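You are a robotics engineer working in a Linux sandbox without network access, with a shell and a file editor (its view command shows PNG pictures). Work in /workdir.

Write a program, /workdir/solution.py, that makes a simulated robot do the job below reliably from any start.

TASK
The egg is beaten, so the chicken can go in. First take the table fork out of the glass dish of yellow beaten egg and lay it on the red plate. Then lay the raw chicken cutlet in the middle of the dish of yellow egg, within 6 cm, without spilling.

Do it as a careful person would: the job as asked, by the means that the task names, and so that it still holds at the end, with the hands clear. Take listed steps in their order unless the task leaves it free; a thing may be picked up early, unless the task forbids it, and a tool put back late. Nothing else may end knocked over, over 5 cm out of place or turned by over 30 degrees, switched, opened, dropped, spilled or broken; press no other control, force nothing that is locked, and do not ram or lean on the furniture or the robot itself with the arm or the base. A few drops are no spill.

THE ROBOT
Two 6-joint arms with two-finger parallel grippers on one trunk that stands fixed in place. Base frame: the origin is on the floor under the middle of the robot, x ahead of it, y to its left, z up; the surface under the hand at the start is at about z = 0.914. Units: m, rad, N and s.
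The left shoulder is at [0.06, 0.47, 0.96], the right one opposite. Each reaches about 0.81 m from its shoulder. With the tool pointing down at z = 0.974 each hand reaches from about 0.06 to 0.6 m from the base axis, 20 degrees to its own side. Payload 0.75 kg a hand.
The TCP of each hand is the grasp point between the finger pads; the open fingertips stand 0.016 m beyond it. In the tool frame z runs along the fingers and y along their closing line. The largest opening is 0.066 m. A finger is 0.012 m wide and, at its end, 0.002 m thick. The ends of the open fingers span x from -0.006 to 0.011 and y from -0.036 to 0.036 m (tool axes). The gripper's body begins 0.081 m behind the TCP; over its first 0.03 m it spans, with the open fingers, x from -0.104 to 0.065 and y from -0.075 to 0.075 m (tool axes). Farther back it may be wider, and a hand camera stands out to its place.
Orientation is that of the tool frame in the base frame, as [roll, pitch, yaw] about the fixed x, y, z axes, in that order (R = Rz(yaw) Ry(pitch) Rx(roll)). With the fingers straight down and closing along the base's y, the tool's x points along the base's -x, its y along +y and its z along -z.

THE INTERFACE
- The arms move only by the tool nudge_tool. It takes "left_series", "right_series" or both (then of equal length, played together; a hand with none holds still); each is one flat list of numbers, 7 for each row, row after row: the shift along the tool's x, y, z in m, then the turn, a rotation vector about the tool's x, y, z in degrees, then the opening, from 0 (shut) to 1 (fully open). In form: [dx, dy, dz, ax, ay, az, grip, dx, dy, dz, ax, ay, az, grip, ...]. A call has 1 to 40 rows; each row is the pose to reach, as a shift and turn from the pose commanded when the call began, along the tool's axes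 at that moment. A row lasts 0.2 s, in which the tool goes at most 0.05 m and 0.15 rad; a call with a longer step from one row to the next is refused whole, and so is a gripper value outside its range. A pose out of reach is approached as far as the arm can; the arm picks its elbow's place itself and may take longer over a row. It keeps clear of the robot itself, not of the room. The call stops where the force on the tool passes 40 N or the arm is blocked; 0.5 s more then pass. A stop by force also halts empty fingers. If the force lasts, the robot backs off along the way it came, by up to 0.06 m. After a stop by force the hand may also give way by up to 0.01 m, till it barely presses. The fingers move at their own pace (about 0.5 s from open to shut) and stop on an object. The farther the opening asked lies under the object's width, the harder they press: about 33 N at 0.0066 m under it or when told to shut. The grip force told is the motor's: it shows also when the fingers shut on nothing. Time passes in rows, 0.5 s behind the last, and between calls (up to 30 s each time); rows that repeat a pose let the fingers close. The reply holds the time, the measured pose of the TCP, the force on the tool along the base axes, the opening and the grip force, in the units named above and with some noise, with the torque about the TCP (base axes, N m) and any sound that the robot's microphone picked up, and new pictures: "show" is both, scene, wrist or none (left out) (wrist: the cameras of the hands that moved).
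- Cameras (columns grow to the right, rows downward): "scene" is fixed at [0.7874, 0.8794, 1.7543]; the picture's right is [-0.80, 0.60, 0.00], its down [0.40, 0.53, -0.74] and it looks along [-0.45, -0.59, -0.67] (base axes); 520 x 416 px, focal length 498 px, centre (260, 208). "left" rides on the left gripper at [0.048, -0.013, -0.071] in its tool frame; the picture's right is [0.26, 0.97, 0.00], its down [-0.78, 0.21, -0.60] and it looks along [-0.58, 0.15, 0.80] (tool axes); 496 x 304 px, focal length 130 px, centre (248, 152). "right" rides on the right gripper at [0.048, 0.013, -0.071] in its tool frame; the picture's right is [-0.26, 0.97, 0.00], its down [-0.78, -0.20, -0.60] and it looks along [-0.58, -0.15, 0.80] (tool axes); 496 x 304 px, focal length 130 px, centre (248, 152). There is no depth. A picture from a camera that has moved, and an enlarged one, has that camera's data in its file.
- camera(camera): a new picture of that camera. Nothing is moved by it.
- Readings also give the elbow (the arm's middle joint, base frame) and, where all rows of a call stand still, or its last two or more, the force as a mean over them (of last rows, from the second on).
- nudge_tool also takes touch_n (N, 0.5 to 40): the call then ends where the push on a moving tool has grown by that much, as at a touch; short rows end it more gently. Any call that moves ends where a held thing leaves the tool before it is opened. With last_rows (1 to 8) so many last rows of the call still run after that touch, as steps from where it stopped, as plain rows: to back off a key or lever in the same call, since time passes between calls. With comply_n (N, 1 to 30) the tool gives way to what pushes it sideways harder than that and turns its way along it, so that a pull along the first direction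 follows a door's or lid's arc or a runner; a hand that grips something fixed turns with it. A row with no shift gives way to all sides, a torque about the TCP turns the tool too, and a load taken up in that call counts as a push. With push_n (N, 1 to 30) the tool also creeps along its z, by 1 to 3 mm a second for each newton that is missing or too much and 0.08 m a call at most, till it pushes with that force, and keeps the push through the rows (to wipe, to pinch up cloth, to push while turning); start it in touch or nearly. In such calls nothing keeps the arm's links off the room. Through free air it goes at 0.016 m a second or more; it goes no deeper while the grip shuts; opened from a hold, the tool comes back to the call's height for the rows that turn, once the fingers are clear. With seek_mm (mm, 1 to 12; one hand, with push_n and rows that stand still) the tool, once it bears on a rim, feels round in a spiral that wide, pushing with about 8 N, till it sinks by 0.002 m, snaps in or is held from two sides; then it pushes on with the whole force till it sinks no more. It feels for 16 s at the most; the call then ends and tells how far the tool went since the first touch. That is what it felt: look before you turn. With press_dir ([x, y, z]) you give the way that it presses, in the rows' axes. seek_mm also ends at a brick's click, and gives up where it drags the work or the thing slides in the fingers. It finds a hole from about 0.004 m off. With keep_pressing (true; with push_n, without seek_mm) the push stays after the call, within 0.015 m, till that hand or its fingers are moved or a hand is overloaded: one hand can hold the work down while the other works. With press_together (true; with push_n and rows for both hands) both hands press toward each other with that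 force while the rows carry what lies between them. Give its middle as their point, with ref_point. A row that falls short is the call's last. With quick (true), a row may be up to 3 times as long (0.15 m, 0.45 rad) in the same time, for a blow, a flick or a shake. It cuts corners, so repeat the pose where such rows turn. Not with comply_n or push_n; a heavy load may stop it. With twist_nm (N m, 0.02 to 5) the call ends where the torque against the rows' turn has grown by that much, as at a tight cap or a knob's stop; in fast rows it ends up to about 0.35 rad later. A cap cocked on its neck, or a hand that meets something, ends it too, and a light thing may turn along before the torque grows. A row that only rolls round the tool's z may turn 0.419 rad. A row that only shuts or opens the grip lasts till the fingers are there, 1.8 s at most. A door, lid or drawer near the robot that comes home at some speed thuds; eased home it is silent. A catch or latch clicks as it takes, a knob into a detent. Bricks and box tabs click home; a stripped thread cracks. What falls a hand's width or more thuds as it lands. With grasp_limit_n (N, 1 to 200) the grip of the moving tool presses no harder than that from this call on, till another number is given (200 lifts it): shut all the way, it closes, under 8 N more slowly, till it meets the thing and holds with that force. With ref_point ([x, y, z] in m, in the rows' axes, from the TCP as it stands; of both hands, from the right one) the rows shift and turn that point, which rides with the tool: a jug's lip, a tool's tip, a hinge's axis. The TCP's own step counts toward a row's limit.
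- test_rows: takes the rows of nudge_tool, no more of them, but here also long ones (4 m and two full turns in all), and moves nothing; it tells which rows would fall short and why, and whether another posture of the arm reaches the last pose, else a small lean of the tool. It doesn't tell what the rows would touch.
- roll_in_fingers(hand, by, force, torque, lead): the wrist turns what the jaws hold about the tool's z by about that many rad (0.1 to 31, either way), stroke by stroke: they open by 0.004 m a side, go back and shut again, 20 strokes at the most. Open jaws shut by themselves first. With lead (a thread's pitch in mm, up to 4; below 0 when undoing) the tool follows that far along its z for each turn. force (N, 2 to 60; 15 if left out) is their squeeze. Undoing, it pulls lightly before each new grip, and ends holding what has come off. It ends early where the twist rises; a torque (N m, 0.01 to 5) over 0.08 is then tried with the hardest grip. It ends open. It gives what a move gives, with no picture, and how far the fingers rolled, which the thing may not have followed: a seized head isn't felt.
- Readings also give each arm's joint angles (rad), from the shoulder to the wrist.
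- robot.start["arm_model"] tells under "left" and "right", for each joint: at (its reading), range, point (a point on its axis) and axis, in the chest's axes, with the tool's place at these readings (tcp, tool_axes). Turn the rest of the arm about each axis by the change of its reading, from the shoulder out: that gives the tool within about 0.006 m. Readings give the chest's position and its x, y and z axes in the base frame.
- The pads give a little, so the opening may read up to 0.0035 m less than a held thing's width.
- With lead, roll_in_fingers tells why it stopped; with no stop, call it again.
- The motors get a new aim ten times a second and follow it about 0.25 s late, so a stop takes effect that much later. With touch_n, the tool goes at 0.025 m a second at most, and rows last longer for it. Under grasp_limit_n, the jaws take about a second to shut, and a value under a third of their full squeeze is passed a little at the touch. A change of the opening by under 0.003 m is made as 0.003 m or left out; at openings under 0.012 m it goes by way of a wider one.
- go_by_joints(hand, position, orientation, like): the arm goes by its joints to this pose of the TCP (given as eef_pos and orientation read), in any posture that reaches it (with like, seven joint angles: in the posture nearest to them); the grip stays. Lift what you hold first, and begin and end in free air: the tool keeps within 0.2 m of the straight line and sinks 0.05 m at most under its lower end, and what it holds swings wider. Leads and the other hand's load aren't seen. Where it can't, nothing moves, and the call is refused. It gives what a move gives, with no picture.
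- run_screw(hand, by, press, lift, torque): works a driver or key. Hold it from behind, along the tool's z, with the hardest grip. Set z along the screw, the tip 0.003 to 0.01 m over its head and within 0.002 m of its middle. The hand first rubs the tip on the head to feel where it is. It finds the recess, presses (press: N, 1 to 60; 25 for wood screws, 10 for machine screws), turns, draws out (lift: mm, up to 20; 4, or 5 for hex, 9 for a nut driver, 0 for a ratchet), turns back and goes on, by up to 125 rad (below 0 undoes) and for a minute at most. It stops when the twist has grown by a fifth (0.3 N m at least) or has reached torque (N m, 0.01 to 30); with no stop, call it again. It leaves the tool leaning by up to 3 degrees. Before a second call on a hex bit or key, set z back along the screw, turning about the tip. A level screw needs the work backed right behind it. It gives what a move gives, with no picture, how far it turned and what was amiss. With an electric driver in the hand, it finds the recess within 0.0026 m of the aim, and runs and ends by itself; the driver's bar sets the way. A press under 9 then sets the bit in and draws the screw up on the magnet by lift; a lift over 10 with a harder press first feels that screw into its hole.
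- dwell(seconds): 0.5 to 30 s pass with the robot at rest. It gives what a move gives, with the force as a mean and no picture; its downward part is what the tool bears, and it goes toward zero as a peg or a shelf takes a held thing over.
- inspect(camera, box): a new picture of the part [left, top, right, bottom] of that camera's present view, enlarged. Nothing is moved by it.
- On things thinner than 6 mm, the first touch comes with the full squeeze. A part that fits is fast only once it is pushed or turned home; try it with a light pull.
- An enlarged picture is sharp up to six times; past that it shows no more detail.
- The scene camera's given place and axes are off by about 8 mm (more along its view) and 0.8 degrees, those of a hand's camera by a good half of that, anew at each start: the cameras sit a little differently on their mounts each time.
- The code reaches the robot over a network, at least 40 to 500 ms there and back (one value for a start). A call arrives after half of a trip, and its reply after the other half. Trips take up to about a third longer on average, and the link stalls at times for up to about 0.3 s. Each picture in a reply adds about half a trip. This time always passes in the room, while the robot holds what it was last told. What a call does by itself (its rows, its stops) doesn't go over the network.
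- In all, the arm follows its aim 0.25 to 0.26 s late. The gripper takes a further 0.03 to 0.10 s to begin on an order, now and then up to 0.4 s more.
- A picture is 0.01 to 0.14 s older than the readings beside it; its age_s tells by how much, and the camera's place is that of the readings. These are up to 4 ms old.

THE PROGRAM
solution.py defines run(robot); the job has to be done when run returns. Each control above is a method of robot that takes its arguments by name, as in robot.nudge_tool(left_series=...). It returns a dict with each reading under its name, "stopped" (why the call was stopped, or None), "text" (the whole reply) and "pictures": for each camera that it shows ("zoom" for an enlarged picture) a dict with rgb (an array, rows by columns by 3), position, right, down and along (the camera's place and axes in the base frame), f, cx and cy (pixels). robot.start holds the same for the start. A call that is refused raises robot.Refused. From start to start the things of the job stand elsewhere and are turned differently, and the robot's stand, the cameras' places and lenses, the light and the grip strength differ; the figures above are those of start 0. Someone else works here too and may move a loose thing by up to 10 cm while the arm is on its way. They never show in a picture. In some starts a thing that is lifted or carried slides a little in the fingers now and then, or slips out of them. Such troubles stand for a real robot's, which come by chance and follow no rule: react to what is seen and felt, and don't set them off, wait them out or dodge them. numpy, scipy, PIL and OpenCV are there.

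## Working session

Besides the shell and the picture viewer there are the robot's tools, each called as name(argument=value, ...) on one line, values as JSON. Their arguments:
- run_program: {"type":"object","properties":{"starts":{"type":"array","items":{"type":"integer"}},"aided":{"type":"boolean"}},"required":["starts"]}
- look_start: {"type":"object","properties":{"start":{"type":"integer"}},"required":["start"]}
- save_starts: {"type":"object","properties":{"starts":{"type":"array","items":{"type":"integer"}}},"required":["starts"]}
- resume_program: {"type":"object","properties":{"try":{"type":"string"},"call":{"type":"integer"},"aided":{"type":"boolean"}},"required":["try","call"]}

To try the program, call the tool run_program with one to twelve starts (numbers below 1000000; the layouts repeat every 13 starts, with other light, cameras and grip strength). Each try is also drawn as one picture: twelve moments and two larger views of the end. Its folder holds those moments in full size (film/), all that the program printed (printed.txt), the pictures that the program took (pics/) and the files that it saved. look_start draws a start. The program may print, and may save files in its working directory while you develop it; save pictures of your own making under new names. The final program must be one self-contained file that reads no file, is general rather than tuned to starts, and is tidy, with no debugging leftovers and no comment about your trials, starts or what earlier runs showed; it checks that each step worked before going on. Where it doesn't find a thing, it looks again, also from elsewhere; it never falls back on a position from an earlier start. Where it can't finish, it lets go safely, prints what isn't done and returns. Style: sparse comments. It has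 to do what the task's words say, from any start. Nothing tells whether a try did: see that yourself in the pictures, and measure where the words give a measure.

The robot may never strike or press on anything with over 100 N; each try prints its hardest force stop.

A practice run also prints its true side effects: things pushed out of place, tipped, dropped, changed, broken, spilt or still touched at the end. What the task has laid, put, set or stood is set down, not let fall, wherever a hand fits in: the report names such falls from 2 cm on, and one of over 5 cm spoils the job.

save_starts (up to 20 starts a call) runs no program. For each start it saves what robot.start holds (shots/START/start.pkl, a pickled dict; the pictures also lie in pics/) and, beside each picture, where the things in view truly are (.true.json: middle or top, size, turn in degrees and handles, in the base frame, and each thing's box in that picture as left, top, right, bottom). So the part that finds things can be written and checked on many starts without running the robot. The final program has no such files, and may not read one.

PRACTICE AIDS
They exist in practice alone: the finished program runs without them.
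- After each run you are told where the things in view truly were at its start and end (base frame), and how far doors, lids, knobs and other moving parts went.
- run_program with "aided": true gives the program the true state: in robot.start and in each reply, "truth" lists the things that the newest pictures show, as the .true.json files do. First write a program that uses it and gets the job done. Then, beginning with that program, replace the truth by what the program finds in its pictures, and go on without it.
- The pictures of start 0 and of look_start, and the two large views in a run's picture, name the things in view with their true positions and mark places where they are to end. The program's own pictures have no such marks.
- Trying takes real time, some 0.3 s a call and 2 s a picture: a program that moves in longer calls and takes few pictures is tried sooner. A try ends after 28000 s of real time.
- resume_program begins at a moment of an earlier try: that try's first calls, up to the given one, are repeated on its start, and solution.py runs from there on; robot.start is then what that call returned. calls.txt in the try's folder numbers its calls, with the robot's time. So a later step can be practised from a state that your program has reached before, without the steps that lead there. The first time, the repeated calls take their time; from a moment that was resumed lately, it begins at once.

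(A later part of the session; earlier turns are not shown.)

```bash
cd /workdir && ls -la . dev runs | head -80 && cat dev/p1_base.py
```

```text
.:
total 64
drwxr-xr-x  8 agent agent  4096 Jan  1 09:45 .
drwxr-xr-x 22 root  root   4096 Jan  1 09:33 ..
drwxr-xr-x  2 agent agent  4096 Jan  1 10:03 dev
drwxr-xr-x  2 agent agent  4096 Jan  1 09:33 pics
drwxr-xr-x  9 agent agent  4096 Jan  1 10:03 runs
drwxr-xr-x 14 agent agent  4096 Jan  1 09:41 shots
-rw-r--r--  1 agent agent 31686 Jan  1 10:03 solution.py
drwxr-xr-x  3 agent agent  4096 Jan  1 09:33 start0
drwxr-xr-x  2 agent agent  4096 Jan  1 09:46 view

dev:
total 68
drwxr-xr-x 2 agent agent  4096 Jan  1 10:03 .
drwxr-xr-x 8 agent agent  4096 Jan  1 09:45 ..
-rw-r--r-- 1 agent agent  1691 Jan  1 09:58 exp1.py
-rw-r--r-- 1 agent agent   571 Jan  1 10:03 exp2.py
-rw-r--r-- 1 agent agent  1859 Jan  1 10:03 fr.py
-rw-r--r-- 1 agent agent  1215 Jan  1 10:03 hooks.py
-rw-r--r-- 1 agent agent  2078 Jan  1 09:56 p1_base.py
-rw-r--r-- 1 agent agent 16676 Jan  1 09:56 p2_vision.py
-rw-r--r-- 1 agent agent 11146 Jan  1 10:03 p3_arm.py
-rw-r--r-- 1 agent agent   611 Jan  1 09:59 show.py
-rw-r--r-- 1 agent agent  3136 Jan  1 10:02 u.py

runs:
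total 36
drwxr-xr-x 9 agent agent 4096 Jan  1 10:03 .
drwxr-xr-x 8 agent agent 4096 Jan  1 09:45 ..
drwxr-xr-x 4 agent agent 4096 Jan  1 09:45 002_start7
drwxr-xr-x 4 agent agent 4096 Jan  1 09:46 003_start7
drwxr-xr-x 4 agent agent 4096 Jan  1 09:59 004_start7
drwxr-xr-x 4 agent agent 4096 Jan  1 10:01 005_start2
drwxr-xr-x 4 agent agent 4096 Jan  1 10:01 005_start4
drwxr-xr-x 4 agent agent 4096 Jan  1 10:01 005_start7
drwxr-xr-x 4 agent agent 4096 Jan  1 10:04 006_start4
"""Lays the fork from the egg dish on the red plate, then lays the cutlet in the middle of the egg."""
import itertools
import math
from functools import cached_property

import cv2
import numpy as np
from scipy.optimize import least_squares
from scipy.spatial.transform import Rotation

TOP = 0.914
UP = np.array([0.0, 0.0, 1.0])
WORK_AREA = np.array([[0.2, -0.42], [0.72, 0.58]])

# Round things: the circle that is seen (radius, height) and the upper surface by radius.
EGG = (0.1055, 0.9275)
PLATE = (0.09, 0.942)
DISH_SHAPE = ([0, 0.097, 0.126, 0.138, 0.1385], [0.919, 0.919, 0.965, 0.965, TOP])
PLATE_SHAPE = ([0, 0.052, 0.062, 0.09, 0.0905], [0.9205, 0.9205, 0.933, 0.943, TOP])
DISH_TOP = 0.966

# The fork, x from the handle to the tines and z out of its back: x, half width, z.
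FORK = np.array([[-0.101, 0.004, -0.005], [-0.097, 0.008, -0.005], [0.010, 0.0032, -0.003],
                 [0.035, 0.0035, 0.002], [0.053, 0.0108, 0.007], [0.066, 0.0122, 0.007],
                 [0.080, 0.0118, 0.003], [0.100, 0.0108, -0.005]])

FINGER_TIP = 0.016
FULL_OPENING = 0.066


class Trouble(Exception):
    """A step did not work out; the job looks again and retries."""


def turn(vector):
    return Rotation.from_rotvec(vector).as_matrix()


def angle_between(a, b):
    return Rotation.from_matrix(a @ b.T).magnitude()


def wrap(angle):
    return (angle + math.pi) % (2 * math.pi) - math.pi


def bearing(vector):
    return math.atan2(vector[1], vector[0])


def level(angle):
    return np.array([math.cos(angle), math.sin(angle), 0.0])


def at(point, z):
    return np.array([point[0], point[1], z])


def apart(a, b):
    return math.hypot(a[0] - b[0], a[1] - b[1])


def facing(yaw, lean=0.0):
    """Tool axes with the fingers down and leaning toward yaw; the hand camera looks that way too."""
    return turn(yaw * UP) @ turn([0, math.pi - lean, 0])


def ring(centre, radius, z, count=120):
    a = np.linspace(0, 2 * math.pi, count, endpoint=False)
    return np.stack([centre[0] + radius * np.cos(a), centre[1] + radius * np.sin(a), np.full(count, z)], 1)
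```

```bash
cd /workdir && cat dev/p2_vision.py
```

```text
def blur(image, sigma):
    return cv2.GaussianBlur(image, (0, 0), sigma)


def sample(image, uv, outside=0.0):
    """Bilinear values of an image at pixels of shape (rows, columns, 2)."""
    uv = np.clip(uv, -99, 9999).astype(np.float32)
    return cv2.remap(image, uv, None, cv2.INTER_LINEAR, borderValue=(outside,) * 4)


class View:
    """A picture with its camera; `hidden` marks where the own hand is in the way."""

    def __init__(self, picture):
        self.rgb = np.asarray(picture["rgb"])
        self.place = np.array(picture["position"], float)
        self.axes = np.array([picture["right"], picture["down"], picture["along"]], float).T
        self.f = picture["f"]
        self.middle = np.array([picture["cx"], picture["cy"]]) - 0.5
        self.hidden = np.zeros(self.rgb.shape[:2], np.float32)
        self.edge_maps = {}

    def project(self, points):
        q = (np.asarray(points) - self.place) @ self.axes
        return q[..., :2] / np.maximum(q[..., 2:], 1e-3) * self.f + self.middle

    def on_plane(self, uv, z):
        q = (np.asarray(uv, float) - self.middle) / self.f
        ray = q @ self.axes[:, :2].T + self.axes[:, 2]
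        return self.place + ray * (z - self.place[2]) / np.minimum(ray[..., 2:], -1e-3)

    def pixels_per_metre(self, point):
        return self.f / max((point - self.place) @ self.axes[:, 2], 0.03)

    def sees(self, points):
        uv = self.project(points).reshape(1, -1, 2)
        return sample(self.hidden, uv, 1.0)[0] < 0.5

    @cached_property
    def colours(self):
        """Logarithms of red, green and blue, balanced on the pale counter."""
        log = np.log(blur(self.rgb.astype(np.float32), 0.7) + 12)
        tint = np.stack([log[..., 0] - log[..., 1], log[..., 2] - log[..., 1]], -1)
        pale = (np.abs(tint).max(-1) < 0.3) & (log[..., 1] > 4.5) & (self.rgb.max(-1) < 254)
        if pale.sum() > 200:
            log -= np.median(log[pale] - log[pale][:, 1:2], 0)
        return log

    @cached_property
    def red(self):
        r, g, b = cv2.split(self.colours)
        return np.clip(r - np.maximum(g, b) - np.maximum(g - b, 0), 0, 0.5) / 0.5

    @cached_property
    def yellow(self):
        r, g, b = cv2.split(self.colours)
        return np.clip(np.minimum(r, g) - b - np.maximum(r - g - 0.2, 0), 0, 0.6) / 0.6

    @cached_property
    def thin_edges(self):
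        """Thinned edges as doubled-angle vectors, strong and faint ones weighing alike."""
        image = blur(self.rgb.astype(np.float32), 0.9)
        gx = cv2.Sobel(image, cv2.CV_32F, 1, 0) / 8
        gy = cv2.Sobel(image, cv2.CV_32F, 0, 1) / 8
        a, b = (gx * gx - gy * gy).mean(-1), (2 * gx * gy).mean(-1)
        power = np.hypot(a, b) + 1e-9
        angle = np.arctan2(b, a) / 2
        step = np.stack([np.cos(angle), np.sin(angle)], -1)
        here = np.indices(power.shape)[::-1].transpose(1, 2, 0)
        crest = (power >= sample(power, here + step)) & (power >= sample(power, here - step))
        noise = max(14 * float(np.median(power)), 2.0)
        weight = crest * power / (power ** 2 + noise ** 2)
        return np.stack([a * weight, b * weight], -1).astype(np.float32)

    def edges(self, sigma):
        sigma = round(max(sigma, 0.8), 1)
        if sigma not in self.edge_maps:
            self.edge_maps[sigma] = blur(self.thin_edges, sigma) * sigma * 2.5
        return self.edge_maps[sigma]

    def from_above(self, image, corner, shape, z, cell, outside=0.0):
        cells = np.indices(shape).transpose(1, 2, 0) * cell + corner
        return sample(image, self.project(np.dstack([cells, np.full(shape, z)])), outside)


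def blobs(mask, corner, cell):
    """Outlines in metres of the patches of a map from above."""
    found = cv2.findContours(mask.astype(np.uint8), cv2.RETR_EXTERNAL, cv2.CHAIN_APPROX_NONE)[0]
    return [(c[:, 0, ::-1] * cell + corner).astype(np.float32) for c in found if len(c) > 20]


def spot_disc(view, colour, disc):
    """Rough centre of the disc of that colour, or None."""
    radius, z = disc
    cell, corner = 0.004, WORK_AREA[0] - 0.16
    shape = tuple(((WORK_AREA[1] + 0.16 - corner) / cell).astype(int))
    fill = np.minimum(view.from_above(colour, corner, shape, z, cell) * 1.6, 1)
    reach = np.hypot(*(np.indices((71, 71)) - 35)) * cell
    inner, outer = reach < radius, (reach > radius + 0.004) & (reach < radius + 0.025)
    match = cv2.filter2D(fill, -1, (inner / inner.sum() - outer / outer.sum()).astype(np.float32))[35:-35, 35:-35]
    if match.max() < 0.4:
        return None
    return (np.array(np.unravel_index(match.argmax(), match.shape)) + 35) * cell + corner


def rim_pixels(view, colour, centre, disc, width):
    """Where the colour ends near the disc's outline: pixels, outward normals and which of them count."""
    radius, z = disc
    radii = radius + np.linspace(-width, width, 61)
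    spokes = view.project(np.stack([ring(centre, r, z) for r in radii], 1))
    values, clear = sample(colour, spokes), sample(view.hidden, spokes, 1.0) < 0.5
    span = int(np.clip(0.0025 / width * 30, 2, 12))
    drop = np.zeros_like(values)
    drop[:, span:-span] = (values[:, :-2 * span] - values[:, 2 * span:]) * clear[:, :-2 * span] * clear[:, 2 * span:]
    weights = np.clip(drop - 0.8 * drop.max(1, keepdims=True), 0, None) + 1e-9
    weights *= np.abs(np.arange(61) - drop.argmax(1)[:, None]) <= 2 * span
    pixels = (spokes * weights[..., None]).sum(1) / weights.sum(1)[:, None]
    along = np.roll(spokes[:, 30], 1, 0) - np.roll(spokes[:, 30], -1, 0)
    normals = along[:, ::-1] * [1, -1] / (np.linalg.norm(along, axis=1)[:, None] + 1e-9)
    return pixels, normals, drop.max(1) > 0.25


def fit_disc(view, colour, centre, disc, pivot, slack):
    """Fits a level circle of known size. Gives its centre and the camera's tilt about the pivot and rise."""
    place, axes = view.place, view.axes

    def shift(x):
        tilt = turn([x[2], x[3], 0])
        view.place, view.axes = pivot + tilt @ (place - pivot) + x[4] * UP, tilt @ axes

    def misfit(x):
        shift(x)
        off = ((view.project(ring(x[:2], *disc)) - pixels) * normals).sum(1)
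        return off[good] / view.pixels_per_metre(at(x[:2], disc[1])) / 0.001

    x, close = np.array([centre[0], centre[1], 0, 0, 0]), 0
    for width in (0.035, 0.02, 0.01, 0.006):
        shift(x)
        pixels, normals, good = rim_pixels(view, colour, x[:2], disc, width)
        if good.sum() < 30:
            close = 0
            break
        x = least_squares(lambda y: np.r_[misfit(y), 2 * y[2:] / slack], x, loss="cauchy",
                          f_scale=width / 0.005, x_scale=0.01).x
        close = (np.abs(misfit(x)) < 1.5).sum()
    view.place, view.axes = place, axes
    return (x[:2], turn([x[2], x[3], 0]), x[4]) if close >= 42 else None


def fork_line(x, side=0.0):
    x = np.asarray(x, float)
    return np.stack([x, side * np.interp(x, FORK[:, 0], FORK[:, 1]), np.interp(x, FORK[:, 0], FORK[:, 2])], -1)


def fork_outline(step):
    """Points on the fork's outline, and points just beside them along it."""
    x = np.r_[np.arange(-0.093, 0.032, step), np.arange(0.038, 0.09, step * 0.6)]
    end = np.array([[-0.101, 0, -0.005], [-0.099, 0.006, -0.005], [-0.099, -0.006, -0.005]])
    beside_end = end + np.array([[0, 1, 0], [0.7, 0.7, 0], [0.7, -0.7, 0]]) * 0.001
    return (np.vstack([fork_line(x, 1), fork_line(x, -1), end]),
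            np.vstack([fork_line(x + 0.001, 1), fork_line(x + 0.001, -1), beside_end]))


def fork_axes(poses):
    """A fork pose is x, y, z, yaw, pitch (tines down) and roll."""
    return Rotation.from_euler("ZYX", np.asarray(poses)[..., 3:]).as_matrix()


def on_fork(poses, points):
    return np.asarray(poses)[..., None, :3] + points @ np.swapaxes(fork_axes(poses), -1, -2)


def fork_match(view, poses, tolerance, step=0.005):
    """How well the picture's edges follow the fork's outline at each pose, about 0 to 1."""
    points, beside = fork_outline(step)
    count = len(points)
    spine = fork_line([-0.09, -0.07, -0.05, -0.03, -0.01, 0.045, 0.055, 0.062])
    uv = view.project(on_fork(poses, np.vstack([points, beside, spine]))).astype(np.float32)
    way = uv[:, count:2 * count] - uv[:, :count]
    tx, ty = way[..., 0], way[..., 1]
    field = sample(view.edges(tolerance * view.pixels_per_metre(poses[:, :3].mean(0))), uv[:, :count])
    fit = -(field[..., 0] * (tx * tx - ty * ty) + field[..., 1] * 2 * tx * ty) / (tx * tx + ty * ty + 1e-9)
    hidden = sample(view.hidden, uv[:, :count], 1.0)
    fit = np.clip(fit, -0.2, 1) * (1 - hidden) + 0.25 * hidden
    coloured = sample(np.maximum(view.red, view.yellow), uv[:, 2 * count:]) > 0.9
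    return fit.mean(1) - 0.25 * coloured.mean(1)


def ground(points, dish, plate):
    height = np.full(points.shape[:-1], TOP)
    for centre, shape in ((dish, DISH_SHAPE), (plate, PLATE_SHAPE)):
        reach = np.hypot(points[..., 0] - centre[0], points[..., 1] - centre[1])
        height = np.maximum(height, np.interp(reach, *shape))
    return height


def at_rest(poses, dish, plate):
    """The poses with the height and pitch at which the fork lies on what is under it."""
    poses = np.array(poses, float, ndmin=2)
    x = np.linspace(-0.1, 0.1, 26)
    under = fork_line(x)[:, 2] * np.cos(poses[:, 5:]) - 0.0017
    way = np.stack([np.cos(poses[:, 3]), np.sin(poses[:, 3])], -1)[:, None]
    rows, slope = np.arange(len(poses)), np.zeros(len(poses))
    for _ in range(2):
        along = x / np.hypot(1, slope)[:, None]
        need = ground(poses[:, None, :2] + along[..., None] * way, dish, plate) - under
        for _ in range(3):
            excess = need + slope[:, None] * along
            back, front = excess[:, :12].argmax(1), excess[:, 13:].argmax(1) + 13
            slope = (need[rows, back] - need[rows, front]) / (along[rows, front] - along[rows, back])
    poses[:, 2] = need[rows, back] + slope * along[rows, back]
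    poses[:, 4] = np.arctan(slope)
    return poses


def climb(starts, spread, score, rounds, tries=60):
    """Random local search from each start; the spread narrows round by round."""
    rng = np.random.default_rng(0)
    best = np.array(starts, float, ndmin=2)
    for k in range(rounds):
        steps = rng.normal(size=(len(best), tries, best.shape[1])) * spread * 0.75 ** k
        steps *= rng.random(steps.shape) < 0.7
        steps[:, 0] = 0
        trial = best[:, None] + steps
        values = score(trial.reshape(-1, best.shape[1])).reshape(len(best), tries)
        best = trial[np.arange(len(best)), values.argmax(1)]
    return best, values.max(1)


def refine_fork(view, pose, slack):
    """The best matching pose within about `slack` (six numbers) of the given one, and its match."""
    slack = np.asarray(slack, float)
    best = np.tile(pose, (6, 1))
    for tolerance, share in ((0.002, 1.0), (0.0007, 0.4)):
        def score(poses):
            return fork_match(view, poses, tolerance) - 0.012 * (((poses - pose) / slack) ** 2).sum(1)
        best, values = climb(best, slack * share, score, 8, 100)
    best = best[values.argmax()]
    return best, float(fork_match(view, best[None], 0.0007)[0])


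def search_fork(view, centre, radius, dish, plate):
    """The best resting pose of the fork with its middle within the radius, and its match."""
    along, across = np.meshgrid(np.arange(-radius, radius, 0.014), np.arange(-radius, radius, 0.004))
    inside = np.hypot(along, across) < radius
    grid = np.stack([along[inside], across[inside]], 1)
    seeds = []
    for yaw in np.radians(np.arange(0, 360, 3)):
        poses = np.zeros((len(grid), 6))
        poses[:, :2], poses[:, 3] = grid @ turn(yaw * UP)[:2, :2].T + centre[:2], yaw
        poses = at_rest(poses, dish, plate)
        values = fork_match(view, poses, 0.0022, 0.014)
        seeds += [(values[k], poses[k]) for k in np.argsort(-values)[:3]]
    seeds = np.array([pose for _, pose in sorted(seeds, key=lambda seed: -seed[0])[:40]])
    seeds = np.vstack([seeds, seeds + [0, 0, 0, 0, 0, math.pi]])
    best, values = climb(seeds, np.array([0.005, 0.005, 0, 0.035, 0, 0]),
                         lambda poses: fork_match(view, at_rest(poses, dish, plate), 0.0014, 0.008), 6, 40)
    slack = [0.004, 0.004, 0.002, 0.03, 0.02, 0.15]
    fits = [refine_fork(view, pose, slack) for pose in at_rest(best[np.argsort(-values)[:4]], dish, plate)]
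    return max(fits, key=lambda fit: fit[1])


def finger_outline(opening):
    """Points on the fingertips' silhouettes in the tool frame, points beside them, and the side of the dark."""
    points, beside, sides = [], [], []
    for sign in (-1, 1):
        y = sign * (opening / 2 + 0.001)
        corners = np.array([[0.0105, y + sign * 0.008, -0.003], [0.006, y + sign * 0.0006, 0.017],
                            [0.006, y, 0.017], [-0.0045, y, 0.017], [-0.0077, y, -0.003]])
        for k in (0, 2, 3):
            share = np.linspace(0.12, 0.88, 7)[:, None]
            points.append(corners[k] + share * (corners[k + 1] - corners[k]))
            beside.append(corners[k] + (share + 0.02) * (corners[k + 1] - corners[k]))
            sides += [sign] * 7
    return np.vstack(points), np.vstack(beside), np.array(sides)


def fit_mount(view, tcp, axes, opening):
    """How far the hand camera sits from its stated place (tool axes), judged by the dark fingertips."""
    points, beside, sides = finger_outline(opening)
    light = blur(np.log(view.rgb.max(-1).astype(np.float32) + 10), 0.8)
    spread = np.array([0.005, 0.004, 0.007])

    def contrast(shifts, gap):
        uv = view.project(tcp + (points - shifts[:, None]) @ axes.T)
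        way = view.project(tcp + (beside - shifts[:, None]) @ axes.T) - uv
        out = way[..., ::-1] * [-1, 1] / np.linalg.norm(way, axis=-1, keepdims=True) * sides[:, None] * gap
        return np.clip(sample(light, uv + out) - sample(light, uv - out), -0.2, 0.9).mean(1)

    best = np.random.default_rng(0).normal(size=(12, 3)) * spread
    for gap, share in ((0.03, 1.0), (0.012, 0.3), (0.004, 0.1)):
        best, values = climb(best, spread * share, lambda shifts: contrast(shifts, gap * view.f), 6)
    best = best[values.argmax()]
    return best, float(contrast(best[None], 0.012 * view.f)[0])


def hand_mask(view, tcp, axes, opening):
    mask = np.zeros(view.rgb.shape[:2], np.uint8)
    sections = [(0.018, -0.005, 0.007, 0.003), (-0.015, -0.010, 0.014, 0.014), (-0.045, -0.016, 0.02, 0.035),
                (-0.06, -0.05, 0.012, 0.06)]
    for sign in (-1, 1):
        for pair in zip(sections, sections[1:]):
            corners = np.array([[x, sign * (opening / 2 + y), z] for z, x0, x1, thick in pair
                                for x in (x0, x1) for y in (0, thick)])
            uv = np.clip(view.project(tcp + corners @ axes.T), -5000, 5000)
            cv2.fillConvexPoly(mask, cv2.convexHull(uv.round().astype(np.int32)), 1)
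    size = int(view.f / 60) * 2 + 1
    return cv2.dilate(mask, np.ones((size, size), np.uint8)).astype(np.float32)


def find_cutlet(view, near, radius, dish, plate, z=TOP + 0.006):
    """Outline of the cutlet from above, within the radius of a point, or None."""
    cell, corner = 0.001, np.asarray(near[:2]) - radius - 0.06
    shape = (int(2 * (radius + 0.06) / cell),) * 2
    r, g, b = cv2.split(view.from_above(view.colours, corner, shape, z, cell))
    hidden = view.from_above(view.hidden, corner, shape, z, cell, 1.0) > 0.5
    points = np.dstack([np.indices(shape).transpose(1, 2, 0) * cell + corner, np.full(shape, z)])

    def covered_by(centre, disc, margin):
        seen = view.on_plane(view.project(points), disc[1])
        return np.hypot(seen[..., 0] - centre[0], seen[..., 1] - centre[1]) < disc[0] + margin

    over_egg = covered_by(dish, EGG, 0.014)
    meat = np.where(over_egg, r - g > 0.3 + 0.3 * np.maximum(g - b, 0), (r - g > 0.12) & (r - b > 0.16))
    meat &= ~hidden & ~covered_by(plate, PLATE, 0.004) & (r > 3.9)
    disc = cv2.getStructuringElement(cv2.MORPH_ELLIPSE, (7, 7))
    meat = cv2.morphologyEx(cv2.morphologyEx(meat.astype(np.uint8), cv2.MORPH_CLOSE, disc), cv2.MORPH_OPEN, disc)
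    found = []
    for outline in blobs(meat, corner, cell):
        area, longest = cv2.contourArea(outline), 2 * cv2.minEnclosingCircle(outline)[1]
        if 0.0012 < area < 0.008 and longest < 0.13 and apart(middle_of(outline), near) < radius:
            found.append((abs(math.log(area / 0.004)) + 0.5 * apart(middle_of(outline), near) / radius, outline))
    return min(found, key=lambda item: item[0])[1].astype(float) if found else None


def middle_of(outline):
    moments = cv2.moments(np.asarray(outline, np.float32) * 1000)
    return np.array([moments["m10"], moments["m01"]]) / moments["m00"] / 1000
```

```bash
cd /workdir && cat dev/p3_arm.py; echo ------; cat dev/hooks.py; echo ------; cat dev/exp1.py; echo -----; cat dev/show.py; echo -----; cat dev/u.py
```

```text
def split_turn(axes):
    """Tool axes as a yaw and a lean from pointing straight down."""
    off = axes @ facing(0).T
    _, _, z, w = Rotation.from_matrix(off).as_quat()
    yaw = 2 * math.atan2(z, w)
    return yaw, Rotation.from_matrix(turn(-yaw * UP) @ off).as_rotvec()


def between(start, end):
    """Poses from start to end, close enough together for one row each."""
    rotation = Rotation.from_matrix(end[1] @ start[1].T).as_rotvec()
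    count = math.ceil(max(np.linalg.norm(end[0] - start[0]) / 0.049, np.linalg.norm(rotation) / 0.148, 0.1))
    return [(start[0] + (end[0] - start[0]) * k / count, turn(rotation * k / count) @ start[1])
            for k in range(1, count + 1)]


def zoom_box(view, points):
    """A box of the view that holds the points, in the picture's proportions."""
    size = np.array(view.rgb.shape[1::-1], float)
    uv = np.clip(view.project(points), 0, size)
    low, high = uv.min(0), uv.max(0)
    extent = size * np.clip(((high - low) / size).max() + 0.04, 0.18, 1)
    corner = np.clip((low + high - extent) / 2, 0, size - extent)
    return [int(v) for v in np.r_[corner, corner + extent]]


class Arm:
    """One arm. Poses are the readings, corrected by what its camera has shown of their error."""

    REACH = 0.572

    def __init__(self, robot, readings, side):
        self.robot, self.readings, self.side = robot, readings, side
        model = readings["arm_model"][side]
        points = np.array(model["point"])
        self.shoulder = points[1] + readings["chest position"]
        self.upper = np.linalg.norm(points[3] - points[1])
        self.fore = np.linalg.norm(points[5] - points[3])
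        self.hand = np.linalg.norm(model["tcp"] - points[5])
        self.grip = 1.0
        self.tilt, self.rise, self.levelled = np.eye(3), 0.0, False
        self.aim = self.read_pose()
        self.lag = np.array([[-0.004, -0.024, -0.012, -0.005, -0.012, -0.005], [0.004, 0.014, 0.008, 0.005, 0.002, 0.005]])
        self.first_view = View(readings["pictures"][side])
        self.camera_place = self.axes.T @ (self.first_view.place - self.tcp)
        self.camera_axes = self.axes.T @ self.first_view.axes
        self.mount, self.mount_match = fit_mount(self.first_view, self.tcp, self.axes, self.opening)
        self.mount_match = min(self.mount_match, 0.6)

    def read_pose(self):
        angles = self.readings[self.side + "_orientation"]
        return np.array(self.readings[self.side + "_eef_pos"]), Rotation.from_euler("xyz", angles).as_matrix()

    @property
    def tcp(self):
        return self.read_pose()[0] + self.rise * UP

    @property
    def axes(self):
        return self.tilt @ self.read_pose()[1]

    @property
    def opening(self):
        return self.readings[self.side + "_opening"]

    def links(self, tcp, axes):
        """The wrist's place from the shoulder, the forearm's direction and the elbow's axis."""
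        wrist = tcp - self.hand * axes[:, 2] - self.shoulder
        reach, out = np.linalg.norm(wrist), level(bearing(wrist))
        drop = math.acos(min((reach ** 2 + self.fore ** 2 - self.upper ** 2) / (2 * reach * self.fore), 0.995))
        slope = math.asin(wrist[2] / reach) - drop
        return wrist, out * math.cos(slope) + UP * math.sin(slope), np.array([-out[1], out[0], 0])

    def posture(self, tcp, axes):
        """Distance of the wrist from the shoulder, forearm roll, wrist bend and wrist roll."""
        wrist, forearm, side = self.links(tcp, axes)
        x, y, z = forearm @ axes
        across = side @ axes[:, 2]
        below = forearm[2] * (side[1] * axes[0, 2] - side[0] * axes[1, 2]) - math.hypot(*forearm[:2]) * axes[2, 2]
        return np.linalg.norm(wrist), math.atan2(across, below), math.acos(np.clip(z, -1, 1)), math.atan2(y, -x)

    def jacobian(self, tcp, axes):
        wrist, forearm, side = self.links(tcp, axes)
        bend = np.cross(forearm, axes[:, 2])
        spins = np.array([UP, side, side, forearm, bend / np.linalg.norm(bend), axes[:, 2]])
        places = self.shoulder + np.array([0 * wrist, 0 * wrist, wrist - self.fore * forearm, wrist, wrist, wrist])
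        return np.hstack([np.cross(spins, tcp - places), spins]).T

    def joint_steps(self, start, end):
        change = np.r_[end[0] - start[0], Rotation.from_matrix(end[1] @ start[1].T).as_rotvec()]
        return np.linalg.solve(self.jacobian(*start), change)

    def strain(self, tcp, axes):
        """Zero for an easy pose, more toward the arm's limits and infinite past them."""
        reach, forearm, bend, roll = self.posture(tcp, axes)
        shares = [(reach - 0.5) / (self.REACH - 0.5), (0.3 - reach) / 0.08, (abs(forearm) - 0.8) / 0.9,
                  (0.8 - bend) / 0.45, (bend - 1.85) / 0.22, (abs(roll) - 2.4) / 0.45]
        return math.inf if max(shares) > 1 else sum(max(share, 0) ** 2 for share in shares)

    def route(self, tcp, axes, pivot, pace):
        """Poses that take the pivot (tool axes) straight there, turning the way the wrist allows."""
        (yaw0, lean0), (yaw1, lean1) = split_turn(self.axes), split_turn(axes)
        start, end = self.tcp + self.axes @ pivot, tcp + axes @ pivot
        short = wrap(yaw1 - yaw0)
        for swing in (short, short - math.copysign(2 * math.pi, short)):
            rotation = abs(swing) + np.linalg.norm(lean1 - lean0)
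            travel = np.linalg.norm(end - start) + rotation * np.linalg.norm(pivot)
            count = math.ceil(max(travel / pace, rotation / min(pace * 4, 0.135), 0.1) * 1.25 + 0.4)
            ramp = np.minimum(np.minimum(np.arange(count), np.arange(count)[::-1]) + 1, max(count / 5, 1))
            poses = []
            for share in np.cumsum(ramp) / ramp.sum():
                now = turn((yaw0 + share * swing) * UP) @ turn(lean0 + share * (lean1 - lean0)) @ facing(0)
                poses.append((start + share * (end - start) - now @ pivot, now))
            postures = np.array([self.posture(*pose) for pose in [(self.tcp, self.axes)] + poses])
            if np.abs(np.diff(postures[:, 3])).max() < 1:
                return [(self.within_reach(*pose), pose[1]) for pose in poses]
        raise Trouble("the wrist cannot turn that way")

    def within_reach(self, tcp, axes):
        wrist = tcp - self.hand * axes[:, 2] - self.shoulder
        spare = math.sqrt((self.REACH + 0.012) ** 2 - wrist[2] ** 2) - math.hypot(*wrist[:2])
        return tcp + level(bearing(wrist)) * min(spare, 0)

    def send(self, aims, **options):
        tcp, axes = self.aim
        rows = [np.r_[axes.T @ (p - tcp), Rotation.from_matrix(axes.T @ a).as_rotvec(degrees=True), self.grip]
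                for p, a in aims]
        series = {self.side + "_series": [float(v) for v in np.ravel(rows)]}
        reply = self.robot.nudge_tool(show="none", **series, **options)
        self.readings.update(reply)
        fell_short = any("out of reach" in key for key in reply)
        self.aim = self.read_pose() if reply["stopped"] or fell_short else aims[-1]
        if reply["stopped"]:
            raise Trouble(f"the {self.side} arm was stopped: {reply['stopped']}")

    def play(self, poses, **options):
        """Follows the poses, aiming each joint ahead by the lag that friction gives it."""
        start = last = self.read_pose()
        lead = self.joint_steps(last, self.aim)
        aims, run = [self.aim], np.zeros(6)
        for tcp, axes in poses:
            pose = tcp - self.rise * UP, self.tilt.T @ axes
            step = self.joint_steps(last, pose)
            run = np.where(run * step > 0, run + step, step)
            wanted = np.where(run > 0, self.lag[1], self.lag[0])
            lead = np.where(np.abs(run) > 0.002, wanted, lead)
            ahead = self.jacobian(*pose) @ lead
            aims += between(aims[-1], (pose[0] + ahead[:3], turn(ahead[3:]) @ pose[1]))
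            last = pose
        for first in range(1, len(aims), 40):
            self.send(aims[first:first + 40], **options)
        found = self.joint_steps(self.read_pose(), self.aim)
        moved = np.abs(run) > np.abs(found - lead) + 0.002
        for way in (0, 1):
            self.lag[way] += 0.7 * moved * ((run > 0) == way) * (np.clip(found, -0.06, 0.06) - self.lag[way])
        if _VERBOSE: print('   err',((self.tcp-poses[-1][0])*1000).round(1),'run',run.round(3),'found',found.round(3))

    def move(self, tcp, axes=None, pace=0.04, within=0.008, pivot=(0, 0, 0)):
        """Goes there, then makes up for what the soft joints have left over."""
        axes = self.axes if axes is None else axes
        tcp = self.within_reach(np.asarray(tcp, float), axes)
        for _ in range(4):
            self.play(self.route(tcp, axes, np.asarray(pivot, float), pace))
            if np.linalg.norm(self.tcp - tcp) < within and angle_between(self.axes, axes) < 0.03 + 3 * within:
                break

    def set_grip(self, width, force=None, rows=1):
        self.grip = width / FULL_OPENING
        self.send([self.aim] * rows, **({"grasp_limit_n": force} if force else {}))

    def mounted(self, view):
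        """Puts the view's camera where it truly is, and gives the tool's pose for it."""
        axes = view.axes @ self.camera_axes.T
        tcp = view.place - axes @ self.camera_place + self.rise * UP
        axes = self.tilt @ axes
        view.place, view.axes = tcp + axes @ (self.camera_place + self.mount), axes @ self.camera_axes
        return tcp, axes

    def look(self, points):
        """An enlarged view of the points from the hand's camera."""
        whole = self.first_view
        whole.place, whole.axes = self.tcp + self.axes @ self.camera_place, self.axes @ self.camera_axes
        tips = self.tcp + np.array([[x, y, 0.01] for x in (-0.02, 0.02) for y in (-0.05, 0.05)]) @ self.axes.T
        box = zoom_box(whole, np.vstack([points, tips]))
        view = View(self.robot.inspect(camera=self.side, box=box)["pictures"]["zoom"])
        tcp, axes = self.mounted(view)
        if self.mount_match < 0.8 and self.opening > 0.06:
            view.place = view.place - axes @ self.mount
            mount, match = fit_mount(view, tcp, axes, self.opening)
            if match > self.mount_match:
                self.mount, self.mount_match = mount, match
            view.place = view.place + axes @ self.mount
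        view.hidden = hand_mask(view, tcp, axes, self.opening)
        view.tcp = tcp
        return view

    def level_on(self, view, colour, centre, disc):
        """Finds the disc in the view and learns from it how the hand truly stands. Gives its centre or None."""
        slack = np.array([0.025, 0.025, 0.004] if self.levelled else [0.06, 0.06, 0.008])
        fit = fit_disc(view, colour, centre, disc, view.tcp, slack)
        if fit is None:
            return None
        centre, tilt, rise = fit
        if angle_between(tilt @ self.tilt, np.eye(3)) > 0.2 or abs(self.rise + rise) > 0.03:
            return None
        self.tilt, self.rise, self.levelled = tilt @ self.tilt, self.rise + rise, True
        view.place, view.axes = view.tcp + tilt @ (view.place - view.tcp) + rise * UP, tilt @ view.axes
        view.tcp = view.tcp + rise * UP
        return centre


------


# ---- development hooks ----
import pickle as _pk
np.set_printoptions(precision=4, suppress=True, linewidth=200)
_LOG = []
_TRUTH = {}
class _Spy:
    def __init__(s, r):
        s.r = r; s.start = r.start; s.Refused = r.Refused; s.n = 0; s.note(r.start)
    def note(s, d):
        t = d.get('truth')
        if t:
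            for o in (t if isinstance(t, list) else t['things']): _TRUTH[o['name'].split()[-1] if 'corn' not in o['name'] and 'crumb' not in o['name'] else 'x'] = o
    def __getattr__(s, name):
        def f(**k):
            d = getattr(s.r, name)(**k); s.n += 1; s.note(d)
            _LOG.append((s.n, name, k, {a: b for a, b in d.items() if a != 'text'}))
            if name == 'nudge_tool' and (_VERBOSE==2 or d['stopped']):
                h = 'left' if 'left_series' in k else 'right'
                print(f'  [{s.n}]', h[0], len(k[h + '_series']) // 7, d[h + '_eef_pos'], d[h + '_force'], d[h + '_opening'], d[h + '_grasp_force'], d['stopped'] or '', [l for l in d['text'].split('\n') if 'sound' in l or 'heard' in l] or '')
            return d
        return f
_VERBOSE = False
_run = run
def run(robot):
    try: _run(_Spy(robot))
    finally: _pk.dump(_LOG, open('log.pkl', 'wb'))
------
def run(robot):
    global _VERBOSE;_VERBOSE=True
    rd=dict(robot.start)
    L,R=Arm(robot,rd,'left'),Arm(robot,rd,'right')
    v=View(rd['pictures']['scene'])
    D=spot_disc(v,v.yellow,EGG);P=spot_disc(v,v.red,PLATE)
    C=middle_of(find_cutlet(v,WORK_AREA.mean(0),.45,D,P))
    R.move([.25,-.45,1.15],facing(0),within=.05)
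    L.move(at(D,1.13)+[.03,0,0],facing(0))
    w=L.look(ring(D,.17,.93));D=L.level_on(w,w.yellow,D,EGG);print(D,_TRUTH['dish']['centre'],np.degrees(Rotation.from_matrix(L.tilt).as_rotvec()),L.rise,L.mount,L.mount_match)
    for yaw,off,lean,force,zt in EXP:
        ax=turn(np.cross(level(bearing(at(C,0)-L.shoulder)),UP)*math.radians(lean))@facing(math.radians(yaw))
        L.move(at(C,.93)-ax[:,2]*.08,ax)
        w=L.look(ring(C,.07,.92));o=find_cutlet(w,C,.08,D,P);C=middle_of(o);print('cutlet',C,_TRUTH['cutlet'])
        u=level(math.radians(yaw));vv=np.cross(UP,u);a=(o-C)@u[:2];b=(o-C)@vv[:2];m=abs(a-off)<.007
        print('chord',b[m].min(),b[m].max())
        g=at(C,TOP+zt)+u*off+vv*(b[m].min()+b[m].max())/2-ax[:,2]*FINGER_TIP
        L.move(g+[0,0,.04],ax,within=.003)
        L.move(g+[0,0,.02],ax,within=.002,pace=.01)
        L.move(g,ax,within=.02,pace=.006);print('goal',g,L.tcp)
        def snap():
            L.look(ring(L.tcp,.06,L.tcp[2]-.01));robot.inspect(camera='scene',box=zoom_box(v,ring(L.tcp,.08,L.tcp[2])));print(_TRUTH['cutlet'])
        snap()
        L.set_grip(0,force,8);snap()
        L.move(g+[0,0,.07],ax,pace=.012);snap()
        L.move(g+[0,0,.005],ax,pace=.012,within=.02)
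        L.set_grip(FULL_OPENING,rows=4)
        L.move(g+[0,0,.07],ax,pace=.02);snap()
EXP=[(0,.018,8,5,.002),(-45,0,8,5,.002),(-90,0,8,5,.002)]
-----
import sys;sys.path.insert(0,'dev')
from u import *
import glob
run=glob.glob(f'runs/{int(sys.argv[1]):03d}_*')[0]
n=int(sys.argv[2]);sc=float(sys.argv[3]);sel=[int(a) for a in sys.argv[4:]]
L=pickle.load(open(run+'/log.pkl','rb'));ims=[]
for k,name,a,d in L:
    if sel and not(k in sel or (sel[0]<0 and -sel[0]<=k<=(sel[1] if len(sel)>1 else 9999))): continue
    for c,p in (d.get('pictures') or {}).items():
        im=cv2.resize(p['rgb'],None,fx=sc,fy=sc,interpolation=cv2.INTER_AREA);cv2.putText(im,f"{k} {a.get('camera','')}",(3,14),0,.5,(0,255,0),1);ims.append(im)
cv2.imwrite('view/a.png',grid(ims,n))
-----
import numpy as np, cv2, pickle, json
from scipy.spatial.transform import Rotation as Ro
from scipy.optimize import least_squares
np.set_printoptions(precision=4,suppress=True,linewidth=200)
def grid(ims,n,w=None,h=None):
    w=w or max(i.shape[1] for i in ims);h=h or max(i.shape[0] for i in ims)
    out=[]
    for im in ims:
        if im.ndim==2: im=np.dstack([im]*3)
        t=np.zeros((h,w,3),np.uint8);t[:im.shape[0],:im.shape[1]]=im[:h,:w,::-1];out.append(t)
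    while len(out)%n: out.append(np.zeros((h,w,3),np.uint8))
    return np.vstack([np.hstack(out[i:i+n]) for i in range(0,len(out),n)])
class Cam:
    def __init__(s,c):
        s.p=np.array(c['position'],float);s.R=np.array([c['right'],c['down'],c['along']]).T;s.f=c['f'];s.c=np.array([c['cx'],c['cy']]);s.rgb=c['rgb']
    def moved(s,x):
        import copy;o=copy.copy(s);o.p=s.p+x[:3];o.R=Ro.from_rotvec(x[3:6]).as_matrix()@s.R;return o
    def proj(s,P):
        q=(np.asarray(P)-s.p)@s.R;return q[...,:2]/q[...,2:]*s.f+s.c-0.5
    def ray(s,uv):
        q=(np.asarray(uv,float)+0.5-s.c)/s.f;q=np.concatenate([q,np.ones(q.shape[:-1]+(1,))],-1);return q@s.R.T
    def onz(s,uv,z):
        r=s.ray(uv);return s.p+r*((z-s.p[2])/r[...,2:])
def circ(c,r,z,n=180):
    a=np.linspace(0,2*np.pi,n,endpoint=False);return np.stack([c[0]+r*np.cos(a),c[1]+r*np.sin(a),np.full(n,z)],1)
def dots(im,uv,col):
    for u,v in uv:
        if 0<=u<im.shape[1]-1 and 0<=v<im.shape[0]-1: im[int(round(v)),int(round(u))]=col
from scipy.ndimage import map_coordinates
def yellow(rgb):
    f=rgb.astype(np.float32)+4;return (np.minimum(f[...,0],f[...,1]*1.15)-f[...,2])/f.max(-1)
def red(rgb):
    f=rgb.astype(np.float32)+4;return (f[...,0]-np.maximum(f[...,1],f[...,2]))/f.max(-1)
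def edges(F,uv,n,w,thr,valid=None):
    t=np.arange(-w,w+.01,.5)
    P=uv[:,None]+t[None,:,None]*n[:,None]
    ins=((P>=1)&(P<np.array(F.shape[::-1])-2)).all(-1)
    v=map_coordinates(F,[P[...,1],P[...,0]],order=1,mode='nearest')
    g=np.zeros_like(v);g[:,2:-2]=v[:,:-4]-v[:,4:]
    g[~ins]=0
    k=g.argmax(1).clip(1,len(t)-2);i=np.arange(len(uv))
    a,b,c=g[i,k-1],g[i,k],g[i,k+1]
    d=t[k]+.25*(a-c)/np.minimum(a-2*b+c,-1e-6)
    ok=b>thr
    Q=uv+d[:,None]*n
    if valid is not None:
        for o in (-4,0,4):
            q=Q+o*n;ok&=map_coordinates(valid.astype(np.uint8),[q[:,1],q[:,0]],order=0,mode='constant')>0
    return Q,ok
def cn(cam,c,r,z,n=180):
    uv=cam.proj(circ(c,r,z,n));t=np.roll(uv,-1,0)-np.roll(uv,1,0);nn=np.stack([t[:,1],-t[:,0]],1);nn/=np.linalg.norm(nn,axis=1)[:,None]
    o=cam.proj(circ(c,r*1.01,z,n))-uv;return uv,nn*np.sign((o*nn).sum(1))[:,None]
def scatter(x,y,title,w=260,h=200,c=None):
    im=np.full((h,w,3),255,np.uint8);mx=np.abs(x).max()*1.1;my=np.abs(y).max()*1.1
    cv2.line(im,(w//2,0),(w//2,h),(200,200,200));cv2.line(im,(0,h//2),(w,h//2),(200,200,200));cv2.rectangle(im,(0,0),(w-1,h-1),(0,0,0))
    for i,(a,b) in enumerate(zip(x,y)):
        t=i/len(x) if c is None else c[i]
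        cv2.circle(im,(int(w/2+a/mx*w/2),int(h/2-b/my*h/2)),2,(int(255*t),0,int(255*(1-t))),-1)
    cv2.putText(im,f'{title} x{mx:.3f} y{my:.2f}',(3,12),0,.4,(0,0,0));return im
```

```bash
cd /workdir && cat dev/p1_base.py dev/p2_vision.py dev/p3_arm.py dev/exp1.py dev/hooks.py > solution.py && python3 -c "import ast;ast.parse(open('solution.py').read())"; nproc
```

```text
2
```

run_program(starts=[7], aided=true)

```text
start 7: the program crashed; ended at 23 s after 17 calls; force stops 0; side effects: none; picture: runs/007_start7/film.png
truly, at the start (base frame, m): table fork middle [0.354, 0.284, 0.963], turned 49.0 degrees; red side plate middle [0.539, -0.006, 0.928], turned 97.0 degrees; chicken cutlet middle [0.357, 0.05, 0.921]; egg pie dish middle [0.442, 0.319, 0.94], turned 83.0 degrees; nozzle cap middle [0.395, 0.66, 1.041], turned -80.0 degrees; oil squeeze bottle middle [0.336, 0.652, 1.0], turned -80.0 degrees; vinegar squeeze bottle middle [0.395, 0.66, 0.972], turned -80.0 degrees; cayenne jar lid middle [0.559, 0.616, 1.014], turned -38.0 degrees; cayenne pepper jar middle [0.559, 0.616, 0.966], turned -38.0 degrees; lid middle [0.354, 0.726, 1.109], turned -90.0 degrees; olive oil bottle middle [0.354, 0.726, 1.015], turned -90.0 degrees
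truly, at the end (base frame, m): table fork middle [0.354, 0.284, 0.963], turned 49.0 degrees; red side plate middle [0.539, -0.006, 0.928], turned 97.0 degrees; chicken cutlet middle [0.355, 0.049, 0.921]; egg pie dish middle [0.442, 0.319, 0.94], turned 83.0 degrees; cornstarch pie dish middle [0.781, 0.106, 0.936], turned -90.0 degrees
78, 0.015, 0.919], [0.392, 0.059, 0.92], [0.341, 0.083, 0.919], [0.34, 0.017, 0.921]], 'top_z': 0.932}
chord -0.030449782574696632 0.030550219973401932
   err [1.  1.8 3.8] run [ 0.053  0.071 -0.002 -0.014 -0.067  0.057] found [ 0.002  0.017 -0.001 -0.006 -0.007 -0.   ]
   err [-1.9  2.1 -3.2] run [-0.003  0.012 -0.009 -0.001  0.006 -0.005] found [-0.001  0.008 -0.007 -0.007 -0.005 -0.003]
   err [-0.5 -0.5 -3.1] run [ 0.001 -0.005 -0.001 -0.001 -0.013 -0.001] found [ 0.    -0.029 -0.008 -0.009 -0.007 -0.002]
   err [-1.1  0.1 -2.8] run [ 0.002 -0.005 -0.002 -0.001  0.002  0.001] found [ 0.002 -0.028 -0.011 -0.008  0.008 -0.001]
   err [-0.4 -0.5 -0.2] run [ 0.001  0.002  0.054  0.    -0.063  0.002] found [ 0.002  0.006  0.014 -0.006 -0.014  0.001]
   err [ 0.1 -1.   1.7] run [ 0.001  0.007  0.055  0.001 -0.066  0.003] found [ 0.002  0.01   0.018 -0.004 -0.014  0.002]
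goal [0.3825 0.0558 0.9318] [0.3826 0.0548 0.9335]
{'name': 'chicken cutlet', 'centre': [0.357, 0.05, 0.921], 'corners': [[0.378, 0.015, 0.919], [0.392, 0.059, 0.92], [0.341, 0.083, 0.919], [0.34, 0.017, 0.921]], 'top_z': 0.932}
{'name': 'chicken cutlet', 'centre': [0.357, 0.053, 0.921], 'corners': [[0.386, 0.03, 0.914], [0.392, 0.063, 0.922], [0.333, 0.078, 0.914], [0.334, 0.024, 0.914]], 'top_z': 0.932}
  [17] l 8 [0.3824, 0.057, 0.955] [3.1, -3.8, 1.9] 0.0139 0.1 stopped in row 4 (left hand): the held thing left the tool; the commanded pose is now the measured one 
Traceback (most recent call last):
  File "solution.py", line 679, in run
    try: _run(_Spy(robot))
         ~~~~^^^^^^^^^^^^^
  File "solution.py", line 648, in run
    L.move(g+[0,0,.07],ax,pace=.012);snap()
    ~~~~~~^^^^^^^^^^^^^^^^^^^^^^^^^^
  File "solution.py", line 575, in move
    self.play(self.route(tcp, axes, np.asarray(pivot, float), pace))
    ~~~~~~~~~^^^^^^^^^^^^^^^^^^^^^^^^^^^^^^^^^^^^^^^^^^^^^^^^^^^^^^^
  File "solution.py", line 563, in play
    self.send(aims[first:first + 40], **options)
    ~~~~~~~~~^^^^^^^^^^^^^^^^^^^^^^^^^^^^^^^^^^^
  File "solution.py", line 546, in send
    raise Trouble(f"the {self.side} arm was stopped: {reply['stopped']}")
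<run_path>.Trouble: the left arm was stopped: stopped in row 4 (left hand): the held thing left the tool; the commanded pose is now the measured one
```

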